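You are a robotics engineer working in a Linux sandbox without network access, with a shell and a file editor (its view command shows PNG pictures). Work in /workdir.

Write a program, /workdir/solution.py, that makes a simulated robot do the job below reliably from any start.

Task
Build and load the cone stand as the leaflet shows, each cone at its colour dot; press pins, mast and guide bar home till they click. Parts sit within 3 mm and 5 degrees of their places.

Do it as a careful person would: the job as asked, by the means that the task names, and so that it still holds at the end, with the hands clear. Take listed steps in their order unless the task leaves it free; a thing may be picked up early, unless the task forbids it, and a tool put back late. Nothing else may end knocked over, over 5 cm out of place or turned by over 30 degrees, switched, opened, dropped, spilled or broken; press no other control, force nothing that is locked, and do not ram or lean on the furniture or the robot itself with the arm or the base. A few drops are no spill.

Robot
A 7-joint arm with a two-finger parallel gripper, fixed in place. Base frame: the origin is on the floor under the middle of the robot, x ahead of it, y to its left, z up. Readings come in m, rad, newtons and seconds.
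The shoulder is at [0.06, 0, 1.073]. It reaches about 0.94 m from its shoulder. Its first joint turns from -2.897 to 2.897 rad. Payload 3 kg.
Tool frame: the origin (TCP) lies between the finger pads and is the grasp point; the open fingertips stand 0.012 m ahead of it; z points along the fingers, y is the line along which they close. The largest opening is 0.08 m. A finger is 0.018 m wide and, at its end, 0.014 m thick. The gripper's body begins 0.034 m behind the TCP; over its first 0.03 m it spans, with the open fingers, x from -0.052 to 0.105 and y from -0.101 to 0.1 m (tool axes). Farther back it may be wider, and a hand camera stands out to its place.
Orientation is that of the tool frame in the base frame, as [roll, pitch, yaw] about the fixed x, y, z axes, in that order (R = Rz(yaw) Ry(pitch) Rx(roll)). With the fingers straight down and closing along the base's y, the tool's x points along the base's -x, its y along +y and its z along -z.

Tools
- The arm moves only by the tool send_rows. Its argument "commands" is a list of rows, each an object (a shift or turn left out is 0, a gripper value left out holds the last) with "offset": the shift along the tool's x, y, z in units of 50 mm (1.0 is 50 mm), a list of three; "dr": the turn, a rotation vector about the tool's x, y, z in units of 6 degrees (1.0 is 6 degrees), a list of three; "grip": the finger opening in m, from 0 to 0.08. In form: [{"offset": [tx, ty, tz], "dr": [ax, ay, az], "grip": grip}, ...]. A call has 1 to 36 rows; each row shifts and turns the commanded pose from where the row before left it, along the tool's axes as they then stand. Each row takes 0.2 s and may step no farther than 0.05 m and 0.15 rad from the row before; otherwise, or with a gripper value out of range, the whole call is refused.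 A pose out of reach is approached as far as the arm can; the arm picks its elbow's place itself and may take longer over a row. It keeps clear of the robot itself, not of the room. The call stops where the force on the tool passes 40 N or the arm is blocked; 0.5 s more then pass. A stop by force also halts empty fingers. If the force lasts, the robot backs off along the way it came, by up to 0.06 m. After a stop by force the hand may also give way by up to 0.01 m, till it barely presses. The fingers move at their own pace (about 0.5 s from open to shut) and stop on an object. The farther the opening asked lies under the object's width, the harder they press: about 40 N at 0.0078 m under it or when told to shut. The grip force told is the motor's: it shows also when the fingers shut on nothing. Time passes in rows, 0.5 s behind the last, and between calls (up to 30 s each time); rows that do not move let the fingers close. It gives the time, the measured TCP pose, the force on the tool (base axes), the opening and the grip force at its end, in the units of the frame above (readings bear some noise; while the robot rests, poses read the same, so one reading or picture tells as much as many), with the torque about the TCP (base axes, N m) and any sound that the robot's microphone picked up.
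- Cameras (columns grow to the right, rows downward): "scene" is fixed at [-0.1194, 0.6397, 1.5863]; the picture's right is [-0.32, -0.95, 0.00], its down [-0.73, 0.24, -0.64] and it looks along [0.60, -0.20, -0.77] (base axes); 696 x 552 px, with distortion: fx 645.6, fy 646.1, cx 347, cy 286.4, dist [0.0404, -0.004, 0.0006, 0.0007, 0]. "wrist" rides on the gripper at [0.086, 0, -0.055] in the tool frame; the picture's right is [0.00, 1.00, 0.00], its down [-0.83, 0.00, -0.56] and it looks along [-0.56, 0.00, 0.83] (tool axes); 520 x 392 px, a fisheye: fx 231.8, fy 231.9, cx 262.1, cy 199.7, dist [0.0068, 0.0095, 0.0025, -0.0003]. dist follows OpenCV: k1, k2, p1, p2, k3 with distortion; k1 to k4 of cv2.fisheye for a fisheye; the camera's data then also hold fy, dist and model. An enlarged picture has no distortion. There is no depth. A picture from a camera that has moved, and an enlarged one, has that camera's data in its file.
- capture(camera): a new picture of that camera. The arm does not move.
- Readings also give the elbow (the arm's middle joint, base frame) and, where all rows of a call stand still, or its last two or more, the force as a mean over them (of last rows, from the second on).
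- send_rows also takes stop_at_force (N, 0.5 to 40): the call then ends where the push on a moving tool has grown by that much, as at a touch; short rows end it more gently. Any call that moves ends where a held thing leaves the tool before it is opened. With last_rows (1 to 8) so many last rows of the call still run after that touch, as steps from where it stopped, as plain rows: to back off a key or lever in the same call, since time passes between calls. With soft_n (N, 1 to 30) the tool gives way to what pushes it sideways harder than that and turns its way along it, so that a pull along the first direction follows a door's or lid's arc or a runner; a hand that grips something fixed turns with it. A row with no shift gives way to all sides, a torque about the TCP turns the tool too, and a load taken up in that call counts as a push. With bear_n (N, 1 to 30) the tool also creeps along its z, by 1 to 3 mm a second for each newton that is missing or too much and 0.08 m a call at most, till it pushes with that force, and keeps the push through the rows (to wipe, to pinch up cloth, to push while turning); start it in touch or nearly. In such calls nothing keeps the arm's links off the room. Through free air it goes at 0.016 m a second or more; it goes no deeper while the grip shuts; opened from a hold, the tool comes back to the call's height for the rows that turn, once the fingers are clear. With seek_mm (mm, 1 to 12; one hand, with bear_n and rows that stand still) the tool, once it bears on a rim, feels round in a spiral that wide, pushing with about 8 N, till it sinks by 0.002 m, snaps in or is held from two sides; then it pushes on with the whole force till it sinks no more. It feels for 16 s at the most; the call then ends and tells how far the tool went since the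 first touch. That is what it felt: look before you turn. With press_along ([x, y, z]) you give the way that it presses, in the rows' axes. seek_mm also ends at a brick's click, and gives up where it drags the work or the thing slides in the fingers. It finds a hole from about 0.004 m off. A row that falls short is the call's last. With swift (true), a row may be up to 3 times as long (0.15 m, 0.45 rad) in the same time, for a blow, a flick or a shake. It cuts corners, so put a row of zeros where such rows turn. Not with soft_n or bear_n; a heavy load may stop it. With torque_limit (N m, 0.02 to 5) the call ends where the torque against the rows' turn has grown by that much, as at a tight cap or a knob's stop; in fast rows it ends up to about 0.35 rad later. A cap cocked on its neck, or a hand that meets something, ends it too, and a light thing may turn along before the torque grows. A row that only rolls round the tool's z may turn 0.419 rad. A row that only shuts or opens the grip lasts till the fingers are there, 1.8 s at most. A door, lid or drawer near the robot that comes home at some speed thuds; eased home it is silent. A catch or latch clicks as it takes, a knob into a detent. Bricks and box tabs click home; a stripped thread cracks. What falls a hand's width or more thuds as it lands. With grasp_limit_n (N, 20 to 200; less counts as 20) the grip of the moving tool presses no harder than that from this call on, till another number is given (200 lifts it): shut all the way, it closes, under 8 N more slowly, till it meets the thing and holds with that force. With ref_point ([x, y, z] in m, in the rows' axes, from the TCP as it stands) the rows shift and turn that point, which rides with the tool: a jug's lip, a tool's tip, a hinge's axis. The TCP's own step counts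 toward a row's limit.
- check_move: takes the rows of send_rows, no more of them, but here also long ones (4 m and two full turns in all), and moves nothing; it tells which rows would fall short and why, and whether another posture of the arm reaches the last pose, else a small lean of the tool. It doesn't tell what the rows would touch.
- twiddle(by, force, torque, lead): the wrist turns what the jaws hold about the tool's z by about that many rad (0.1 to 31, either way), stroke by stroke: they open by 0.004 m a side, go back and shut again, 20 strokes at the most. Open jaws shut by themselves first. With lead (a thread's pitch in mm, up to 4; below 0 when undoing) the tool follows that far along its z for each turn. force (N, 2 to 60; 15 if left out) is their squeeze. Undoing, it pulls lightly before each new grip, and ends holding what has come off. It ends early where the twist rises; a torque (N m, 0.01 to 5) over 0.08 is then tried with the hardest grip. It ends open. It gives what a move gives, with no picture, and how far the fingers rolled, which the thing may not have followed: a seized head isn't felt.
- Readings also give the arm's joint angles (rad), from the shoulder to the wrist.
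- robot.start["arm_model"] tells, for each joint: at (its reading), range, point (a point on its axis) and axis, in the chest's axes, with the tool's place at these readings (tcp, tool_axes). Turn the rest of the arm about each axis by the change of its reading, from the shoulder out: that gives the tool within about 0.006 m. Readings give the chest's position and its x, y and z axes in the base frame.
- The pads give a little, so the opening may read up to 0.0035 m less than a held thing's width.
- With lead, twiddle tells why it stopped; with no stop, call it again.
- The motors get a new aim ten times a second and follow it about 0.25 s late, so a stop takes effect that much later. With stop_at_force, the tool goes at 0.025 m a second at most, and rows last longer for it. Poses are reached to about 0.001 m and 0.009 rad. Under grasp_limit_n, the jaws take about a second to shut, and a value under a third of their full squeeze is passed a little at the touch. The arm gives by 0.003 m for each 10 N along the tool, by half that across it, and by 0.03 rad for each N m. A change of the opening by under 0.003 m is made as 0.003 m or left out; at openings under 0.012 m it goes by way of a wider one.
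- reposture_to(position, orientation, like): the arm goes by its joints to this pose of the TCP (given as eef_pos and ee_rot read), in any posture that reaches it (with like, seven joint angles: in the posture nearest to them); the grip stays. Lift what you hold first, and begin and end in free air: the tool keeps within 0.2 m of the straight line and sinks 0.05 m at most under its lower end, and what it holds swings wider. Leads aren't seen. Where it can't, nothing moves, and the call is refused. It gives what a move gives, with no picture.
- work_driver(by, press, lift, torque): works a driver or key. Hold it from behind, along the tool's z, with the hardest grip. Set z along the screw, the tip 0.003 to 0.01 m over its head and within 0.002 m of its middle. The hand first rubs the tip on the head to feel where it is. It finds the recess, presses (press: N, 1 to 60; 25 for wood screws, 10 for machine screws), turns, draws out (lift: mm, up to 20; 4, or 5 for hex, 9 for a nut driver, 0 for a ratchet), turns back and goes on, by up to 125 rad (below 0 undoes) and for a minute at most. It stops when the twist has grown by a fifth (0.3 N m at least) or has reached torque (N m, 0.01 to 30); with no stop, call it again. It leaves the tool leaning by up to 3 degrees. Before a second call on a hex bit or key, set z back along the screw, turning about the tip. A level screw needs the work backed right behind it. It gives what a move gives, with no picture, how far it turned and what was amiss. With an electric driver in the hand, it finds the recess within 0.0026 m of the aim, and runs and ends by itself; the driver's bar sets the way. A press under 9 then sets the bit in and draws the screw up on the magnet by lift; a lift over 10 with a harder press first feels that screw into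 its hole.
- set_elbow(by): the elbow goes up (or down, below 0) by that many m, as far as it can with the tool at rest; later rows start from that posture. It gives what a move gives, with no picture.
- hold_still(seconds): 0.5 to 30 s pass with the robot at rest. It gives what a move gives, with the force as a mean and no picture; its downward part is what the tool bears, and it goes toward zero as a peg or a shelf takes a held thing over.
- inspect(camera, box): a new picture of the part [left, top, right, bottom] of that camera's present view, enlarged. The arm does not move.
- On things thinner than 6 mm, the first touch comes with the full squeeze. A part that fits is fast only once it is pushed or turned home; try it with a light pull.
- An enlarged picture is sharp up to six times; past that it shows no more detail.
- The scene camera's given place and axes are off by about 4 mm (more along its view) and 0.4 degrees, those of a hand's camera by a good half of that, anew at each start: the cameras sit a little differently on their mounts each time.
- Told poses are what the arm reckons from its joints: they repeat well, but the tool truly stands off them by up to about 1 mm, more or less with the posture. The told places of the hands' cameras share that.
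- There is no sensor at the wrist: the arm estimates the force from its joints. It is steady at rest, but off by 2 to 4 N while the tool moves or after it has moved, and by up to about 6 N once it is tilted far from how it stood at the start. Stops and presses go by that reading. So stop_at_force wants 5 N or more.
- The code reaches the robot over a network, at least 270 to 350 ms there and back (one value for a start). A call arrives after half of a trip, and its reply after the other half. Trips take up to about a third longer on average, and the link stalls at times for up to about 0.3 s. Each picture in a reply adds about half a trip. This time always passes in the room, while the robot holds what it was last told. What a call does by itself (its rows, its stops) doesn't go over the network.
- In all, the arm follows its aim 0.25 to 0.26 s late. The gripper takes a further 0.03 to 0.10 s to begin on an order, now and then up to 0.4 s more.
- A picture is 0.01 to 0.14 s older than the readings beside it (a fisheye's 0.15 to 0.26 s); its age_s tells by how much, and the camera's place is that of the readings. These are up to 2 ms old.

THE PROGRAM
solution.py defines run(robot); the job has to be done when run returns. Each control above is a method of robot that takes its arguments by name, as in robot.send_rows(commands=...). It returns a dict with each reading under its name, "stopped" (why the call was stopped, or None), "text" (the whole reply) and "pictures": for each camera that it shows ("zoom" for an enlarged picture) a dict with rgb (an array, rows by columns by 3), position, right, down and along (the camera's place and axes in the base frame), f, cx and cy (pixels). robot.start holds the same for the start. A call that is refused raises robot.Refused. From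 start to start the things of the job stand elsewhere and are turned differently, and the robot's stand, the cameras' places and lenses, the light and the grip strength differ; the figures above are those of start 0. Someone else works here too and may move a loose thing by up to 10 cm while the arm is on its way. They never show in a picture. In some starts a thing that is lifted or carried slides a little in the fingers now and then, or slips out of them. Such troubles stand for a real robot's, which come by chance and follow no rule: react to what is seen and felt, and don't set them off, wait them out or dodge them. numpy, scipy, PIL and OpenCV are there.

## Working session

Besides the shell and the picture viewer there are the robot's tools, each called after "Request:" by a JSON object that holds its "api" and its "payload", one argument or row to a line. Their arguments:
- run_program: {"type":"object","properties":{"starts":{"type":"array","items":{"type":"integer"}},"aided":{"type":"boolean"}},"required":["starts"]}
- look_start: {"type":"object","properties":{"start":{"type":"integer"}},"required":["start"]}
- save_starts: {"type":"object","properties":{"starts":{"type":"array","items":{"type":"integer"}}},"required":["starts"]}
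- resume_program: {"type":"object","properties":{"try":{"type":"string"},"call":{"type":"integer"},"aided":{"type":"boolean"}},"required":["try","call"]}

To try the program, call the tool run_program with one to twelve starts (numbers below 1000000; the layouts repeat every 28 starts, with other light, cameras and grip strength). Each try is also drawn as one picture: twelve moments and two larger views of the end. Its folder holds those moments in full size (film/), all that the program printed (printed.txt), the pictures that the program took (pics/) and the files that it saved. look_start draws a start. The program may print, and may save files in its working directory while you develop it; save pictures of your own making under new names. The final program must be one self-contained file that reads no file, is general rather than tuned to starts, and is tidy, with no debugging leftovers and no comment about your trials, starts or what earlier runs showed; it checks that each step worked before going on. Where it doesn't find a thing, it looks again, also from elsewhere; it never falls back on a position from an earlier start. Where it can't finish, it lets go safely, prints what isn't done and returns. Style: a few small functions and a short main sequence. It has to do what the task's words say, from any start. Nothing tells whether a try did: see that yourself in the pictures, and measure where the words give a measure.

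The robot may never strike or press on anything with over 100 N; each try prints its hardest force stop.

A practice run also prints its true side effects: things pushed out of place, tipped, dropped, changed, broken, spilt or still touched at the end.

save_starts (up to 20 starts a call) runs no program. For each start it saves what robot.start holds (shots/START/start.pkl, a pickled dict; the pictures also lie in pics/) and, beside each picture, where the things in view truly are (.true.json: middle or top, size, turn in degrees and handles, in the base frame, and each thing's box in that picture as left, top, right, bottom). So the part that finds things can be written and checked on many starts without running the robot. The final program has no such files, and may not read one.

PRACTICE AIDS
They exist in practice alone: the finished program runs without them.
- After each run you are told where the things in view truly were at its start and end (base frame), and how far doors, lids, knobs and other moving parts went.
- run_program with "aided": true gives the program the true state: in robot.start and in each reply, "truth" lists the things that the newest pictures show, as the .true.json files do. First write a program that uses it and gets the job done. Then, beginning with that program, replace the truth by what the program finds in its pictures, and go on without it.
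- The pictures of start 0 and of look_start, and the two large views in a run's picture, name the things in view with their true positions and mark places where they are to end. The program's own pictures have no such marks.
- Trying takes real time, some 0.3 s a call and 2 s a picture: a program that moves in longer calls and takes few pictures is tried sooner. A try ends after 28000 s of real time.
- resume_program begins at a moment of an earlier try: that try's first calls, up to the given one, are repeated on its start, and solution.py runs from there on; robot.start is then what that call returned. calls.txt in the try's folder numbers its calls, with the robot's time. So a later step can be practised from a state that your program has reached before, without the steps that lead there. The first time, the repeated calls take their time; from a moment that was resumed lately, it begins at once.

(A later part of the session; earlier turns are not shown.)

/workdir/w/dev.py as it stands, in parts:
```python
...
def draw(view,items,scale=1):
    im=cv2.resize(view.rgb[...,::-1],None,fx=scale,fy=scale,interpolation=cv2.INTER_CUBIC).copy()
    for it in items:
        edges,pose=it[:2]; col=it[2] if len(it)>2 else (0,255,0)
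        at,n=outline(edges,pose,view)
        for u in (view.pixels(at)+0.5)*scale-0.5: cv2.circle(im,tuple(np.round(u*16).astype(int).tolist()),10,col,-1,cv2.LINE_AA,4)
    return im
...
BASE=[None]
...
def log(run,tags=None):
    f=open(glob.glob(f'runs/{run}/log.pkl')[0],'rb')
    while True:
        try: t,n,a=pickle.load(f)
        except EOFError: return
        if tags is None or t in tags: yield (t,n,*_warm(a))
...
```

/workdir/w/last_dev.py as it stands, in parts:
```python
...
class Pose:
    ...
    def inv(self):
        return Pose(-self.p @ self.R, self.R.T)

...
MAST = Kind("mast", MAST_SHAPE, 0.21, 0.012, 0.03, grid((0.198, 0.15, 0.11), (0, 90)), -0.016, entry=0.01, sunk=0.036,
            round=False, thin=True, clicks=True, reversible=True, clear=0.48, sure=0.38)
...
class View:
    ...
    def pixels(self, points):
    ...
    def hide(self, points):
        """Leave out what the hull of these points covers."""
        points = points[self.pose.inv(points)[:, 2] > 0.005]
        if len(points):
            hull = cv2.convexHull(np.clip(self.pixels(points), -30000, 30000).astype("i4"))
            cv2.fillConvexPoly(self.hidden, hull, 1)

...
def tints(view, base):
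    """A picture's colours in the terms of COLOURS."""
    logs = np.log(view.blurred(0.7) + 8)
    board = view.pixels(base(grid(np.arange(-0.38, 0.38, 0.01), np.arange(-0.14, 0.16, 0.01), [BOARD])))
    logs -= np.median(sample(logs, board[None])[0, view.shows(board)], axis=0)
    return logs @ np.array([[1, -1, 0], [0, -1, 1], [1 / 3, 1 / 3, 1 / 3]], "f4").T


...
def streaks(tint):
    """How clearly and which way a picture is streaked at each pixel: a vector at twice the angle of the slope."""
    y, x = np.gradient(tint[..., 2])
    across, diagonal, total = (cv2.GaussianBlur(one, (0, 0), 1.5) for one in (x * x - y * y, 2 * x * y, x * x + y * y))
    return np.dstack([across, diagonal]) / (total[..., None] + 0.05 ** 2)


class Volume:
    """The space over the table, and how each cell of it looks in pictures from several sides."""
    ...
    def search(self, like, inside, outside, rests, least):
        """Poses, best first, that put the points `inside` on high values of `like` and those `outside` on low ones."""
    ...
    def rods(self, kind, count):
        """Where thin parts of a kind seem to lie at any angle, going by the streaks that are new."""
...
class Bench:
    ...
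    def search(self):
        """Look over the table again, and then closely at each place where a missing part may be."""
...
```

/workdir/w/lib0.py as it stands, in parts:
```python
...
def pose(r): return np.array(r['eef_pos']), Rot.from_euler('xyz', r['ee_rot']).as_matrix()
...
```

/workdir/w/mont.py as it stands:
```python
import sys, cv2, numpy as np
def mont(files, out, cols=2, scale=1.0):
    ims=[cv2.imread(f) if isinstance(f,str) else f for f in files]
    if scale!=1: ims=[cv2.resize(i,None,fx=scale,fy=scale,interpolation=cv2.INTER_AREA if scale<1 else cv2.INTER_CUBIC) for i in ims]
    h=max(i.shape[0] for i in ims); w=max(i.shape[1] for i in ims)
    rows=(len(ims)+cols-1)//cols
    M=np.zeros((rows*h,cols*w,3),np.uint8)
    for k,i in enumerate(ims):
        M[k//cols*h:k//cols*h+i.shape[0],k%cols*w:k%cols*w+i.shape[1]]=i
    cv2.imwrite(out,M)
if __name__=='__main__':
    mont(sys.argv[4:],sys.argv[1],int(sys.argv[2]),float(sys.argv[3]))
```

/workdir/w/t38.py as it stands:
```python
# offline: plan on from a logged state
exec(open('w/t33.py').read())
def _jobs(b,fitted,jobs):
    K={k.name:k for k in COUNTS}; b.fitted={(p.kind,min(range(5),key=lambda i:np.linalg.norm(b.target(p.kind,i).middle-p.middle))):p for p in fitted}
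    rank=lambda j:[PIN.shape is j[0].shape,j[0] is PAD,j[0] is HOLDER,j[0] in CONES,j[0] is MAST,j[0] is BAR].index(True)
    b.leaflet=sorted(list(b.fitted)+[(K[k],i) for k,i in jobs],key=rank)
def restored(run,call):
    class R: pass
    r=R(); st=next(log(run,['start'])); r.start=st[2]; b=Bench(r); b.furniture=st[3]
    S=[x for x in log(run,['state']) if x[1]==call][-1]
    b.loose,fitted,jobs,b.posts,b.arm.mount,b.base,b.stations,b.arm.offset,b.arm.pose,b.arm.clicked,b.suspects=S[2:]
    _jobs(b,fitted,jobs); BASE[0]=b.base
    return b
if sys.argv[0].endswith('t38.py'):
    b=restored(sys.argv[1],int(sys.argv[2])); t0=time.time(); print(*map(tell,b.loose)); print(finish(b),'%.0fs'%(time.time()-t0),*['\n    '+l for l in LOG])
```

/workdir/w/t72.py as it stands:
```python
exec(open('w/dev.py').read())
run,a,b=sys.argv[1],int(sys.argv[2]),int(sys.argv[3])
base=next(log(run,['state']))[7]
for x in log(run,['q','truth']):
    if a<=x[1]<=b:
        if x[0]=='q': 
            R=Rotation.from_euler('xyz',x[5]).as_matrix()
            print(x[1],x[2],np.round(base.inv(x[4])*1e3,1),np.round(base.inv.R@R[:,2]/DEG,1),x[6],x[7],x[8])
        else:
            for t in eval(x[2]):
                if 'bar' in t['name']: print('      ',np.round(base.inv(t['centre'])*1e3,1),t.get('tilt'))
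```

View /workdir/w/a.png

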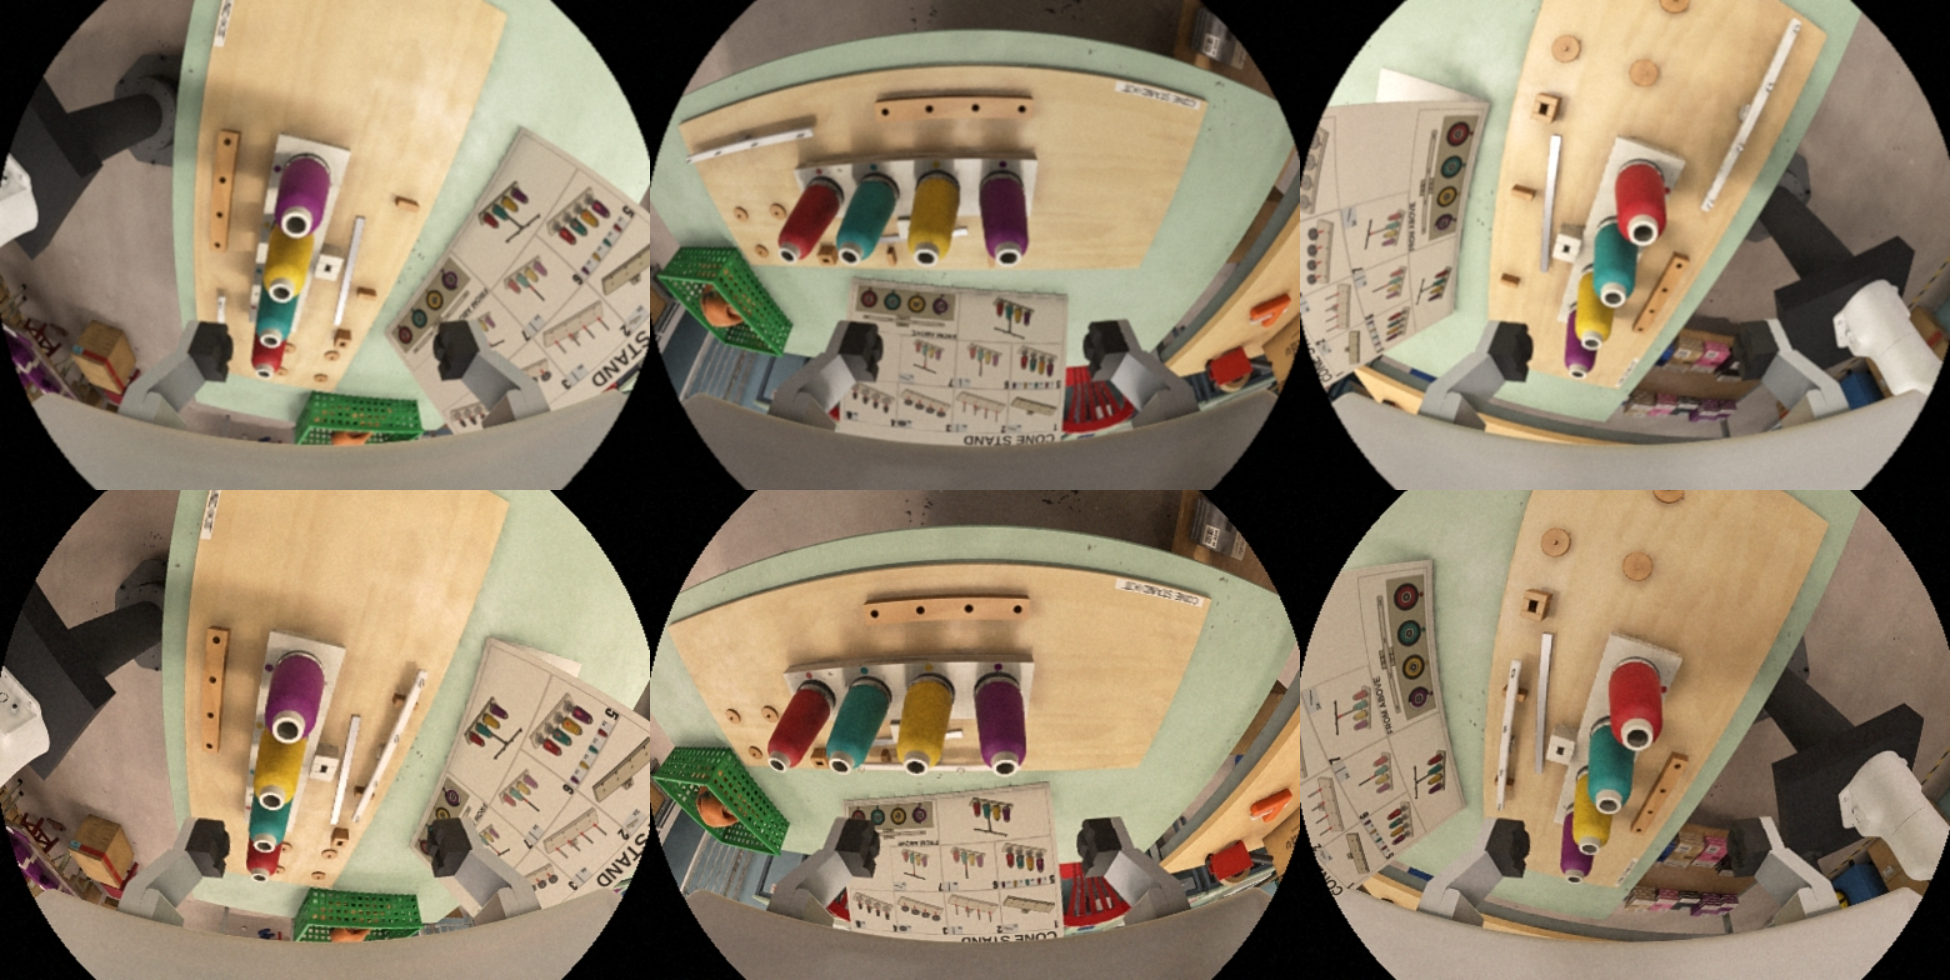

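```bash
cd /workdir; cat w/t57.py | head -40; cat > w/t84.py <<'E'
exec(open('w/dev.py').read())
ims=[]
for run,k in (('045_start177',3),('045_start174',-1)):
    S=list(log(run,['survey'])); s=S[k]; base=s[3]; BASE[0]=base
    first=[tints(v,base) for v in S[0][2]]
    views=s[2]
    for v,p in itertools.product(views,s[4]+s[5]): v.hide(p.skin)
    vol=Volume(base,views,first)
    R=vol.rods(MAST,8); print(*map(tell,R))
    for i in (0,3,5):
        im=np.linalg.norm(streaks(vol.tints[i])*(vol.changes[i]*(views[i].hidden==0))[...,None],axis=-1)
        im=cv2.cvtColor((im*255).clip(0,255).astype('u1'),cv2.COLOR_GRAY2BGR)
        im[views[i].hidden>0]=(60,0,0)
        for r in R[:4]: cv2.polylines(im,[views[i].pixels(r.core).astype('i4')],False,(0,0,255))
        ims.append(cv2.resize(im,None,fx=1.2,fy=1.2))
mont(ims,'w/a.png',3,1)
E
python3 w/t84.py
```

```text
exec(open('w/t38.py').read())
def go(b,name):
    LOG.clear(); t0=time.time(); print(name,finish(b),'%.0fs'%(time.time()-t0),*['\n    '+l for l in LOG],flush=True)
b=restored('037_start122',358)
p=[p for p in b.loose if p.kind is PIN][0]; p.pose=p.flipped.pose; b.arm.clicked=False; print(tell(p)); go(b,'pin')
for run,call,p,R in pickle.load(open('w/fallen.pkl','rb')):
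    b=restored(run,call); b.loose=[x for x in b.loose if x.kind is not BAR]; p=Part(BAR,Pose(p,R)); b.loose.append(p); go(b,run)
b=restored('039_start119',472); print(*map(tell,b.loose)); go(b,'039')
mast(235,-107,-18|90^-0) mast(269,-107,-20|92^-1) mast(52,113,-137|169^104) mast(52,118,-168|169^92) mast(54,103,-82|9^-71) mast(201,-106,-18|91^-0) mast(252,-100,-48|107^4) mast(284,-97,-57|94^178)
mast(55,114,-132|11^-77) mast(57,103,-73|9^-78) mast(59,97,-38|9^-81) mast(52,122,-167|13^-72) mast(565,137,-41|75^-163) mast(520,123,-29|74^-162) mast(488,113,-19|74^-162) mast(601,148,-51|74^-162)
```

View /workdir/w/a.png

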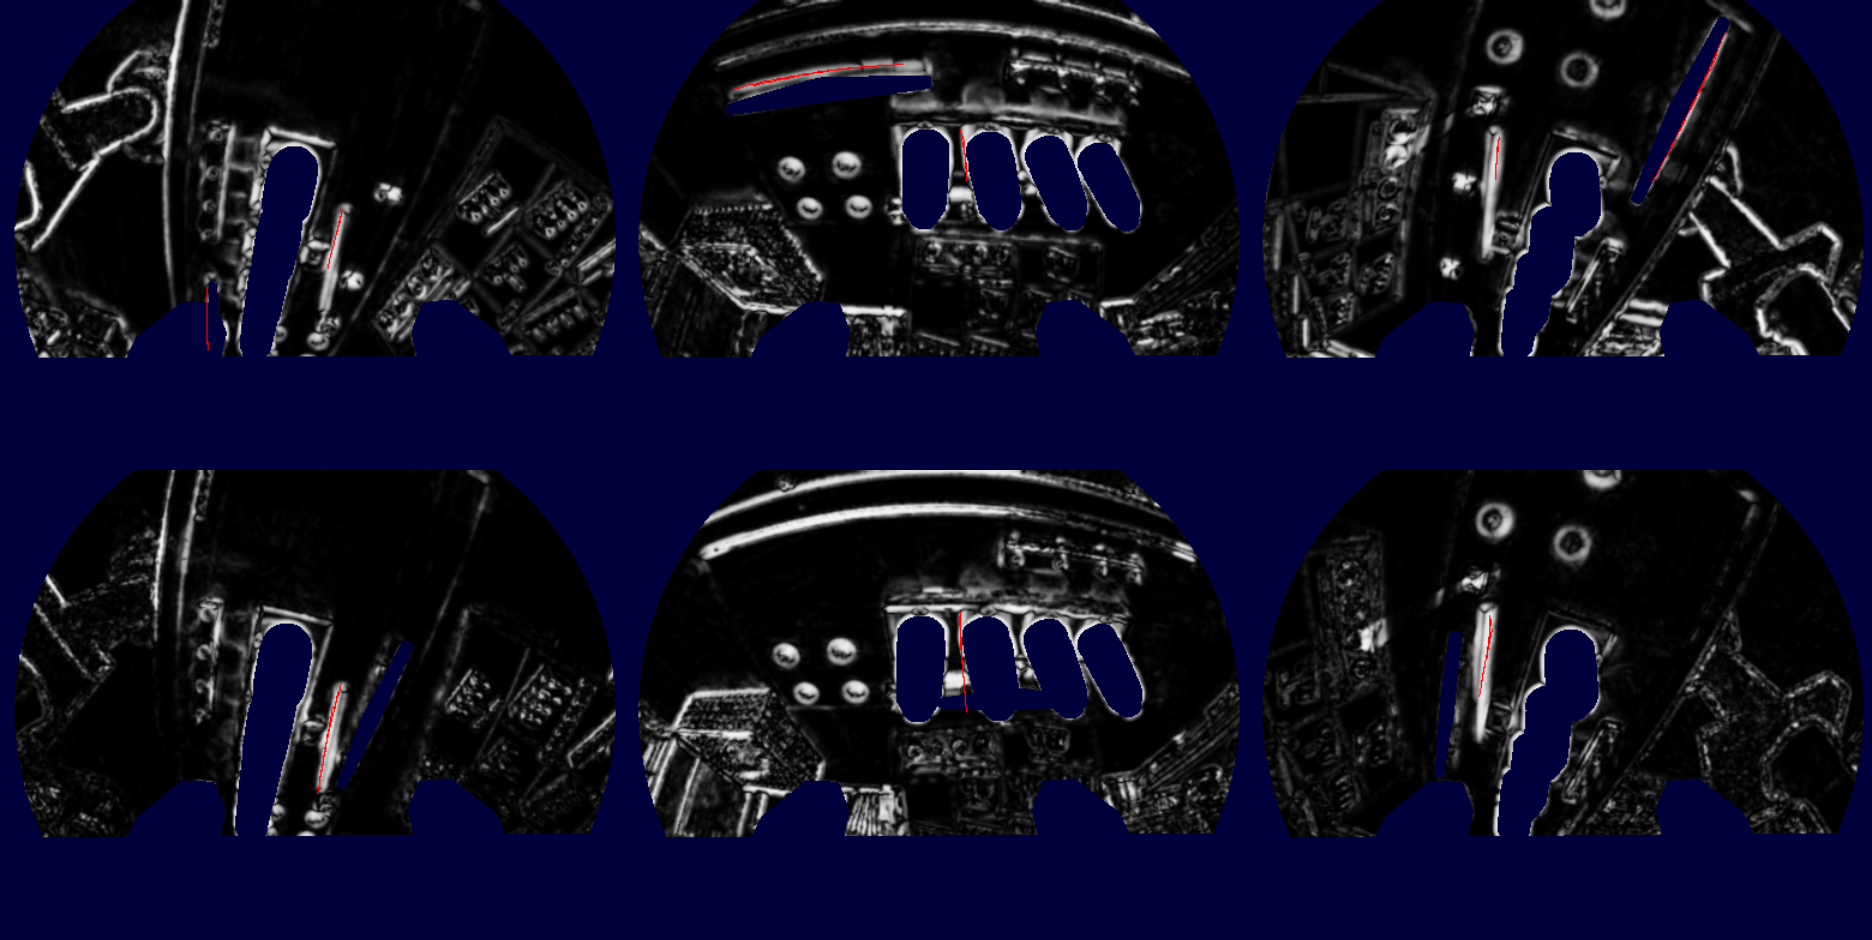

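```bash
cd /workdir; sed -n '/PICK mast/,$p' runs/045_start168/notes.txt | grep -v "press\|^      " | cut -c1-135 | sed -n '1,24p;86,120p'; echo; sed -n '/PICK mast/,$p' runs/045_start173/notes.txt | grep -v "press" | cut -c1-135 | head -42
```

```text
[455] PICK mast(166,128,83|0^-172) cost 0.96 rise 0 90 10
[460] pick q 0.53 [-1.3  0.3  0.4] 0.5402
[463] grip 0.012 36.1 [0.2 0.5 0.6]
[463]   INJECT 4 of 12
[464]   STOPPED injected
[464] TROUBLE the arm was stopped on its way
[504] found 
[504] PUSH mast(36,123,1|81^-1) [40.  0.  0.] [-83.8 132.4   0.5] 0 0
[510] pushed [-35.9 132.4   1.1] None
[549] found 
[549] PICK mast(76,124,6|90^-0) cost 1.95 rise 11 0 10
[553] pick q 0.56 [-0.6  0.8  1.2] 2.9776
[553] REPLAN mast(75,124,7|87^-0)
[553] PICK mast(75,124,7|87^-0) cost 5.64 rise 6 180 27
[557] pick q 0.71 [ 1.  -1.4 -2.5] 0.8864
[560] grip 0.0074 36.0 [-0.2  0.1  0.4]
[563] hand q 0.71 0.71 [ 1.1 -0.1 -0.9] [ 1.2 -0.1 -0.8] [-0.3  0.   0.2] 0.0074 35.6
[569] seek None
[569] down 26.8 of 0.0 [-1.  -0.5] [0.3, -2.0, 6.8] False -180 60
[572] hand q 0.56 0.56 [ 4.9  0.4 -3.1] [ 5.9  0.8 -1.4] [-0.2  0.6 -0. ] 0.0074 36.0
[576] down 32.0 of 0.0 [-0.9  0.1] [0.6, -2.3, 0.4] False -180 59
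[579] hand q 0.70 0.70 [ 1.  -0.  -0.6] [ 0.8 -0.1 -0.8] [-0.3 -0.1  0.2] 0.0074 35.8
[583] down 33.3 of 0.0 [-0.4 -0.1] [0.0, -2.5, 0.0] False -179 59
[583] TROUBLE it does not go in
[881] down 0.9 of 0.0 [-0.3  0.7] [0.5, -1.4, 6.0] False 180 0
[889]   STOPPED stopped in row 2: the force on the tool passed its limit at 40 N (the readings are from after the stop); the commanded 
[897] check q 0.68 [-0.4  0.3  0.8] [-0.  -0.2 57.3]
[897] PICK mast(-0,58,90|0^-92) cost 1.03 rise 0 -180 0
[900] pick q 0.61 [ 0.1 -0.2  0. ] 0.0287
[903] grip 0.0081 35.7 [-0.1  0.  -0. ]
[906] hand q 0.51 0.51 [ 0.1 -0.1 -0.2] [ 0.3 -0.6 -0.2] [ 0.1  0.  -0.1] 0.0081 35.8
[908] down 0.9 of 0.0 [-0.8  0.1] [0.0, -0.5, 3.5] False 180 0
[917]   STOPPED stopped in row 2: the force on the tool passed its limit at 44 N (the readings are from after the stop); the commanded 
[925] check q 0.66 [-0.1  0.2  0.7] [ 0.  -0.1 57.3]
[925] PICK mast(-0,58,90|0^-85) cost 1.03 rise 0 180 0
[928] pick q 0.62 [-0.2  0.2 -0.5] 0.0499
[931] grip 0.0081 36.0 [-0.4 -0.   0.2]
[934] hand q 0.51 0.51 [-0.2 -0.1  0. ] [ 0.3 -0.6  0. ] [0.1 0.1 0.1] 0.0081 36.3
[936] down 0.2 of 0.0 [0.7 0.8] [1.0, -0.8, 5.5] False -180 0
[945]   STOPPED stopped in row 2: the force on the tool passed its limit at 44 N (the readings are from after the stop); the commanded 
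[953] check q 0.68 [-0.4 -0.   0.9] [ 0.1 -0.2 57.3]
[953] PICK mast(-0,58,90|0^-67) cost 1.03 rise 0 180 0
[956] pick q 0.62 [ 0.1  0.2 -0.2] 0.0292
[959] grip 0.0081 36.1 [-0.2  0.4  0.2]
[962] hand q 0.52 0.52 [ 0.1 -0.1  0.4] [-0.1 -0.6  0.4] [ 0.1 -0.1  0. ] 0.0081 36.0
[967] down 0.4 of 0.0 [-1.3  0.7] [-0.3, -0.2, 4.4] False -180 0
[975]   STOPPED stopped in row 2: the force on the tool passed its limit at 41 N (the readings are from after the stop); the commanded 
[983] check q 0.68 [-0.2  0.3  0.3] [-0.  -0.2 57.3]
[983] PICK mast(-0,58,89|0^-100) cost 1.03 rise 0 180 0
[986] pick q 0.62 [-0.1 -0.   0. ] 0.0275
[989] grip 0.0081 36.4 [ 0.1  0.4 -0.5]
[992] hand q 0.51 0.51 [ 0.8 -0.1 -0.4] [ 0.3 -0.5 -0.4] [ 0.1 -0.2 -0.2] 0.0081 35.5
[994] down 0.6 of 0.0 [0.4 0.1] [-0.1, -0.9, 4.6] False 180 0
[1002]   STOPPED stopped in row 2: the force on the tool passed its limit at 41 N (the readings are from after the stop); the commanded
[1010] check q 0.68 [0.  0.3 0.9] [ 0.  -0.1 57.3]
[1010] PICK mast(0,58,90|0^-89) cost 1.03 rise 0 180 0
[1013] pick q 0.61 [ 0.1  0.1 -0.7] 0.4453
[1016] grip 0.0081 35.6 [-0.1  0.3  0.7]
[1019] hand q 0.51 0.51 [ 1.  -0.1 -0.8] [-0.8 -0.5 -0.8] [ 0.1 -0.5 -0.1] 0.0081 35.6

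[436] PICK mast(166,129,83|0^164) cost 5.72 rise 0 179 60
[439] pick q 0.83 [-0.   0.7 -0.3] 0.5445
[442] grip 0.0079 37.3 [ 0.  -0.2 -0.2]
[442]   INJECT 2 of 29
[443]   STOPPED injected
[443] TROUBLE the arm was stopped on its way
[496] found 
      mast(166,129,83|0^164) -> mast(171,147,74|9^9) 0.09 
      mast(270,-60,-16|90^-45) -> mast(248,-18,-3|65^-68) 0.03 
      mast(185,-27,-13|89^-104) -> mast(185,-26,-16|90^-103) 0.73 
      mast(191,4,-16|86^-103) -> mast(193,6,-16|90^-103) 0.58 
      mast(182,-58,-18|91^-103) -> mast(182,-49,-20|90^-103) 0.39
[496] PICK hold(166,168,-2|0^158) cost 0.59 rise 0 80 10
[498] pick q 0.53 [-1.2  0.9  0.5] 0.0613
[501] grip 0.0321 37.0 [-0.3  0.2 -0. ]
[503] hand q 0.67 0.67 [-0.3 -0.1  0.4] [-0.4 -0.1  0.4] [-0.  -0.2  0. ] 0.0321 37.0
[505] down 4.8 of 4.7 [ 0.7 -0. ] [-0.8, 1.2, -2.6] False 90 9
[509] check q 0.49 [ 0.3 -0.2  0.6] [-0.1 -0.1 57.3]
[509] PICK guid(-29,135,-1|0^-0) cost 0.67 rise 0 180 0
[512] doubt q 0.50
[516] pick q 0.48 [-1.2 -1.5  1.7] 0.0862
[519] grip 0.0154 37.3 [-0.5  0.  -0.4]
[522] hand q 0.50 0.50 [ 2.  -0.3  0.2] [ 1.9 -0.2  0.2] [-0.3 -0.1  0.3] 0.0154 36.8
[529] check q 0.43 [ 2.4  0.3 -0.3] [ 0.1 -0.7 57.3]
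[529] PICK teal(-247,-21,33|0^-85) cost 0.00 rise 0 120 0
[533] pick q 0.67 [-0.7 -0.1  0.1] 0.5823
[536] grip 0.0453 36.9 [ 0.2  0.7 -0.3]
[538] hand q 0.66 0.66 [-0.9 -0.2  0.2] [-0.2  0.7  0.2] [-0.6  0.5  0. ] 0.0453 37.3
[540] down -0.7 of 0.0 [-0.5  0.5] [-0.7, 0.3, 0.8] False 90 1
[544] check q 0.69 [ 0.1 -0.5 -0. ] [-0.1  0.7 57.3]
[544] PICK purp(-289,-130,33|0^19) cost 0.00 rise 0 120 0
[546] pick q 0.71 [ 0.  -0.3  0.1] 0.6388
[549] grip 0.0455 37.2 [ 0.4 -0.4  0.4]
[551] hand q 0.65 0.65 [-0.5  0.   0.1] [-0.2 -0.5  0.1] [ 0.3  0.3 -0. ] 0.0455 36.8
[553] down -1.0 of 0.0 [ 0.2 -0.1] [-1.4, -0.3, 2.6] False 105 1
[557] check q 0.71 [ 0.6 -1.   0. ] [-0.2  0.6 57.3]
[557] PICK red(-327,15,33|0^155) cost 0.21 rise 0 124 10
[559] pick q 0.70 [-0.4 -0.2  0. ] 0.629
[562] grip 0.0453 36.8 [0.1 0.4 0.2]
[564] hand q 0.59 0.59 [-0.6  0.  -0.1] [-0.  -0.3 -0.3] [ 0.2  0.4 -0. ] 0.0453 37.5
[567] down -0.4 of 0.0 [-0.   0.1] [-1.3, -0.8, 0.0] False 45 11
[571] check q 0.72 [-0.5 -0.4  0. ] [ 0.3  0.6 57.3]
```

```bash
cd /workdir; sed -n '/PICK mast/,$p' runs/045_start173/notes.txt | grep -v "press\|^      " | cut -c1-135 | sed -n '38,90p' | grep -i "mast\|TROUBLE\|REPLAN\|pick q\|doubt\|STOP\|PUSH"; python3 - <<'E'
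import glob,re
n=k=0
for f in sorted(glob.glob('/workdir/runs/0[1-4]*/notes.txt')):
    kind=None; pressed=False; click=False
    for l in open(f):
        m=re.search(r'PICK (\w+)',l)
        if m: kind=m[1]; pressed=click=False
        if ' press ' in l: pressed=True; click=l.strip().endswith('True')
        if ' check ' in l and pressed and kind=='mast':
            n+=1
            if not click and '168' not in f: print(f,l[:80])
print(n)
E
```

```text
[573] pick q 0.65 [-0.3 -0.5  0.1] 0.655
[585] PICK mast(185,-26,-16|90^-103) cost 2.11 rise 9 77 1
[588] pick q 0.74 [-0.4  0.7  0.1] 0.3127
[590] TROUBLE the fingers met something
[626] PICK mast(185,-26,-16|90^-103) cost 2.12 rise 9 77 2
[629] pick q 0.73 [-0.1  1.  -0. ] 0.1854
[631] TROUBLE the fingers met something
[669] PICK mast(186,-26,-16|90^-103) cost 2.11 rise 9 77 1
[672] pick q 0.72 [-0.6  0.5  0.1] 0.3866
[674] TROUBLE the fingers met something
[712] PICK mast(185,-26,-16|90^-103) cost 2.14 rise 9 77 2
[715] pick q 0.74 [-0.2  0.5  0.1] 0.3446
[717] TROUBLE the fingers met something
[755] PICK mast(186,-26,-16|90^-103) cost 2.10 rise 8 77 1
[758] pick q 0.74 [-0.7  0.5  0.1] 0.419
[760] TROUBLE the fingers met something
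    raise Trouble(f"{bench.jobs[0][0].name}: " + "; ".join(dict.fromkeys(troubles or ["it does not go home"])))
<run_path>.Trouble: mast: the fingers met something
51
```

```bash
cd /workdir; python3 w/t72.py 045_start173 586 591; cat > w/t85.py <<'E'
exec(open('w/dev.py').read())
run='045_start173'
t,n,pv,c,d=[x for x in log(run,['pick']) if x[1]==588][0]
base=next(log(run,['state']))[7]
print(base.inv(d.pose.p)*1e3,base.inv(d.pose(Z*0.21))*1e3,base.inv.R@d.pose.R)
ims=[draw(v,[(d.kind.shape,d.pose)]) for v in pv[:2]]
ims.append(cv2.imread(sorted(glob.glob(f'runs/{run}/film/*'))[-1]))
print(sorted(glob.glob(f'runs/{run}/film/*'))[-3:])
mont(ims,'w/a.png',3,1)
E
python3 w/t85.py
```

```text
586 send_rows [206.2  65.4  22.4] [ -1.4   0.3 -57.3] 0.0299 0.2 1168.6
589 send_rows [205.7  65.6  22.6] [  0.1   0.2 -57.3] 0.0299 0.1 1171.0
590 send_rows [205.7  66.2  -3.4] [  0.1   0.2 -57.3] 0.0299 0.1 1173.3
591 send_rows [-151.9   21.8  252.7] [  0.1  -0.1 -57.3] 0.0801 0.2 1178.2
[209.0534  77.2471 -15.3031] [ 161.0341 -127.186   -16.427 ] [[ 0.0036  0.9735 -0.2287]
 [ 0.0047 -0.2287 -0.9735]
 [-1.      0.0024 -0.0054]]
['runs/045_start173/film/09_1080s.png', 'runs/045_start173/film/10_1336s.png', 'runs/045_start173/film/11_1517s.png']
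```

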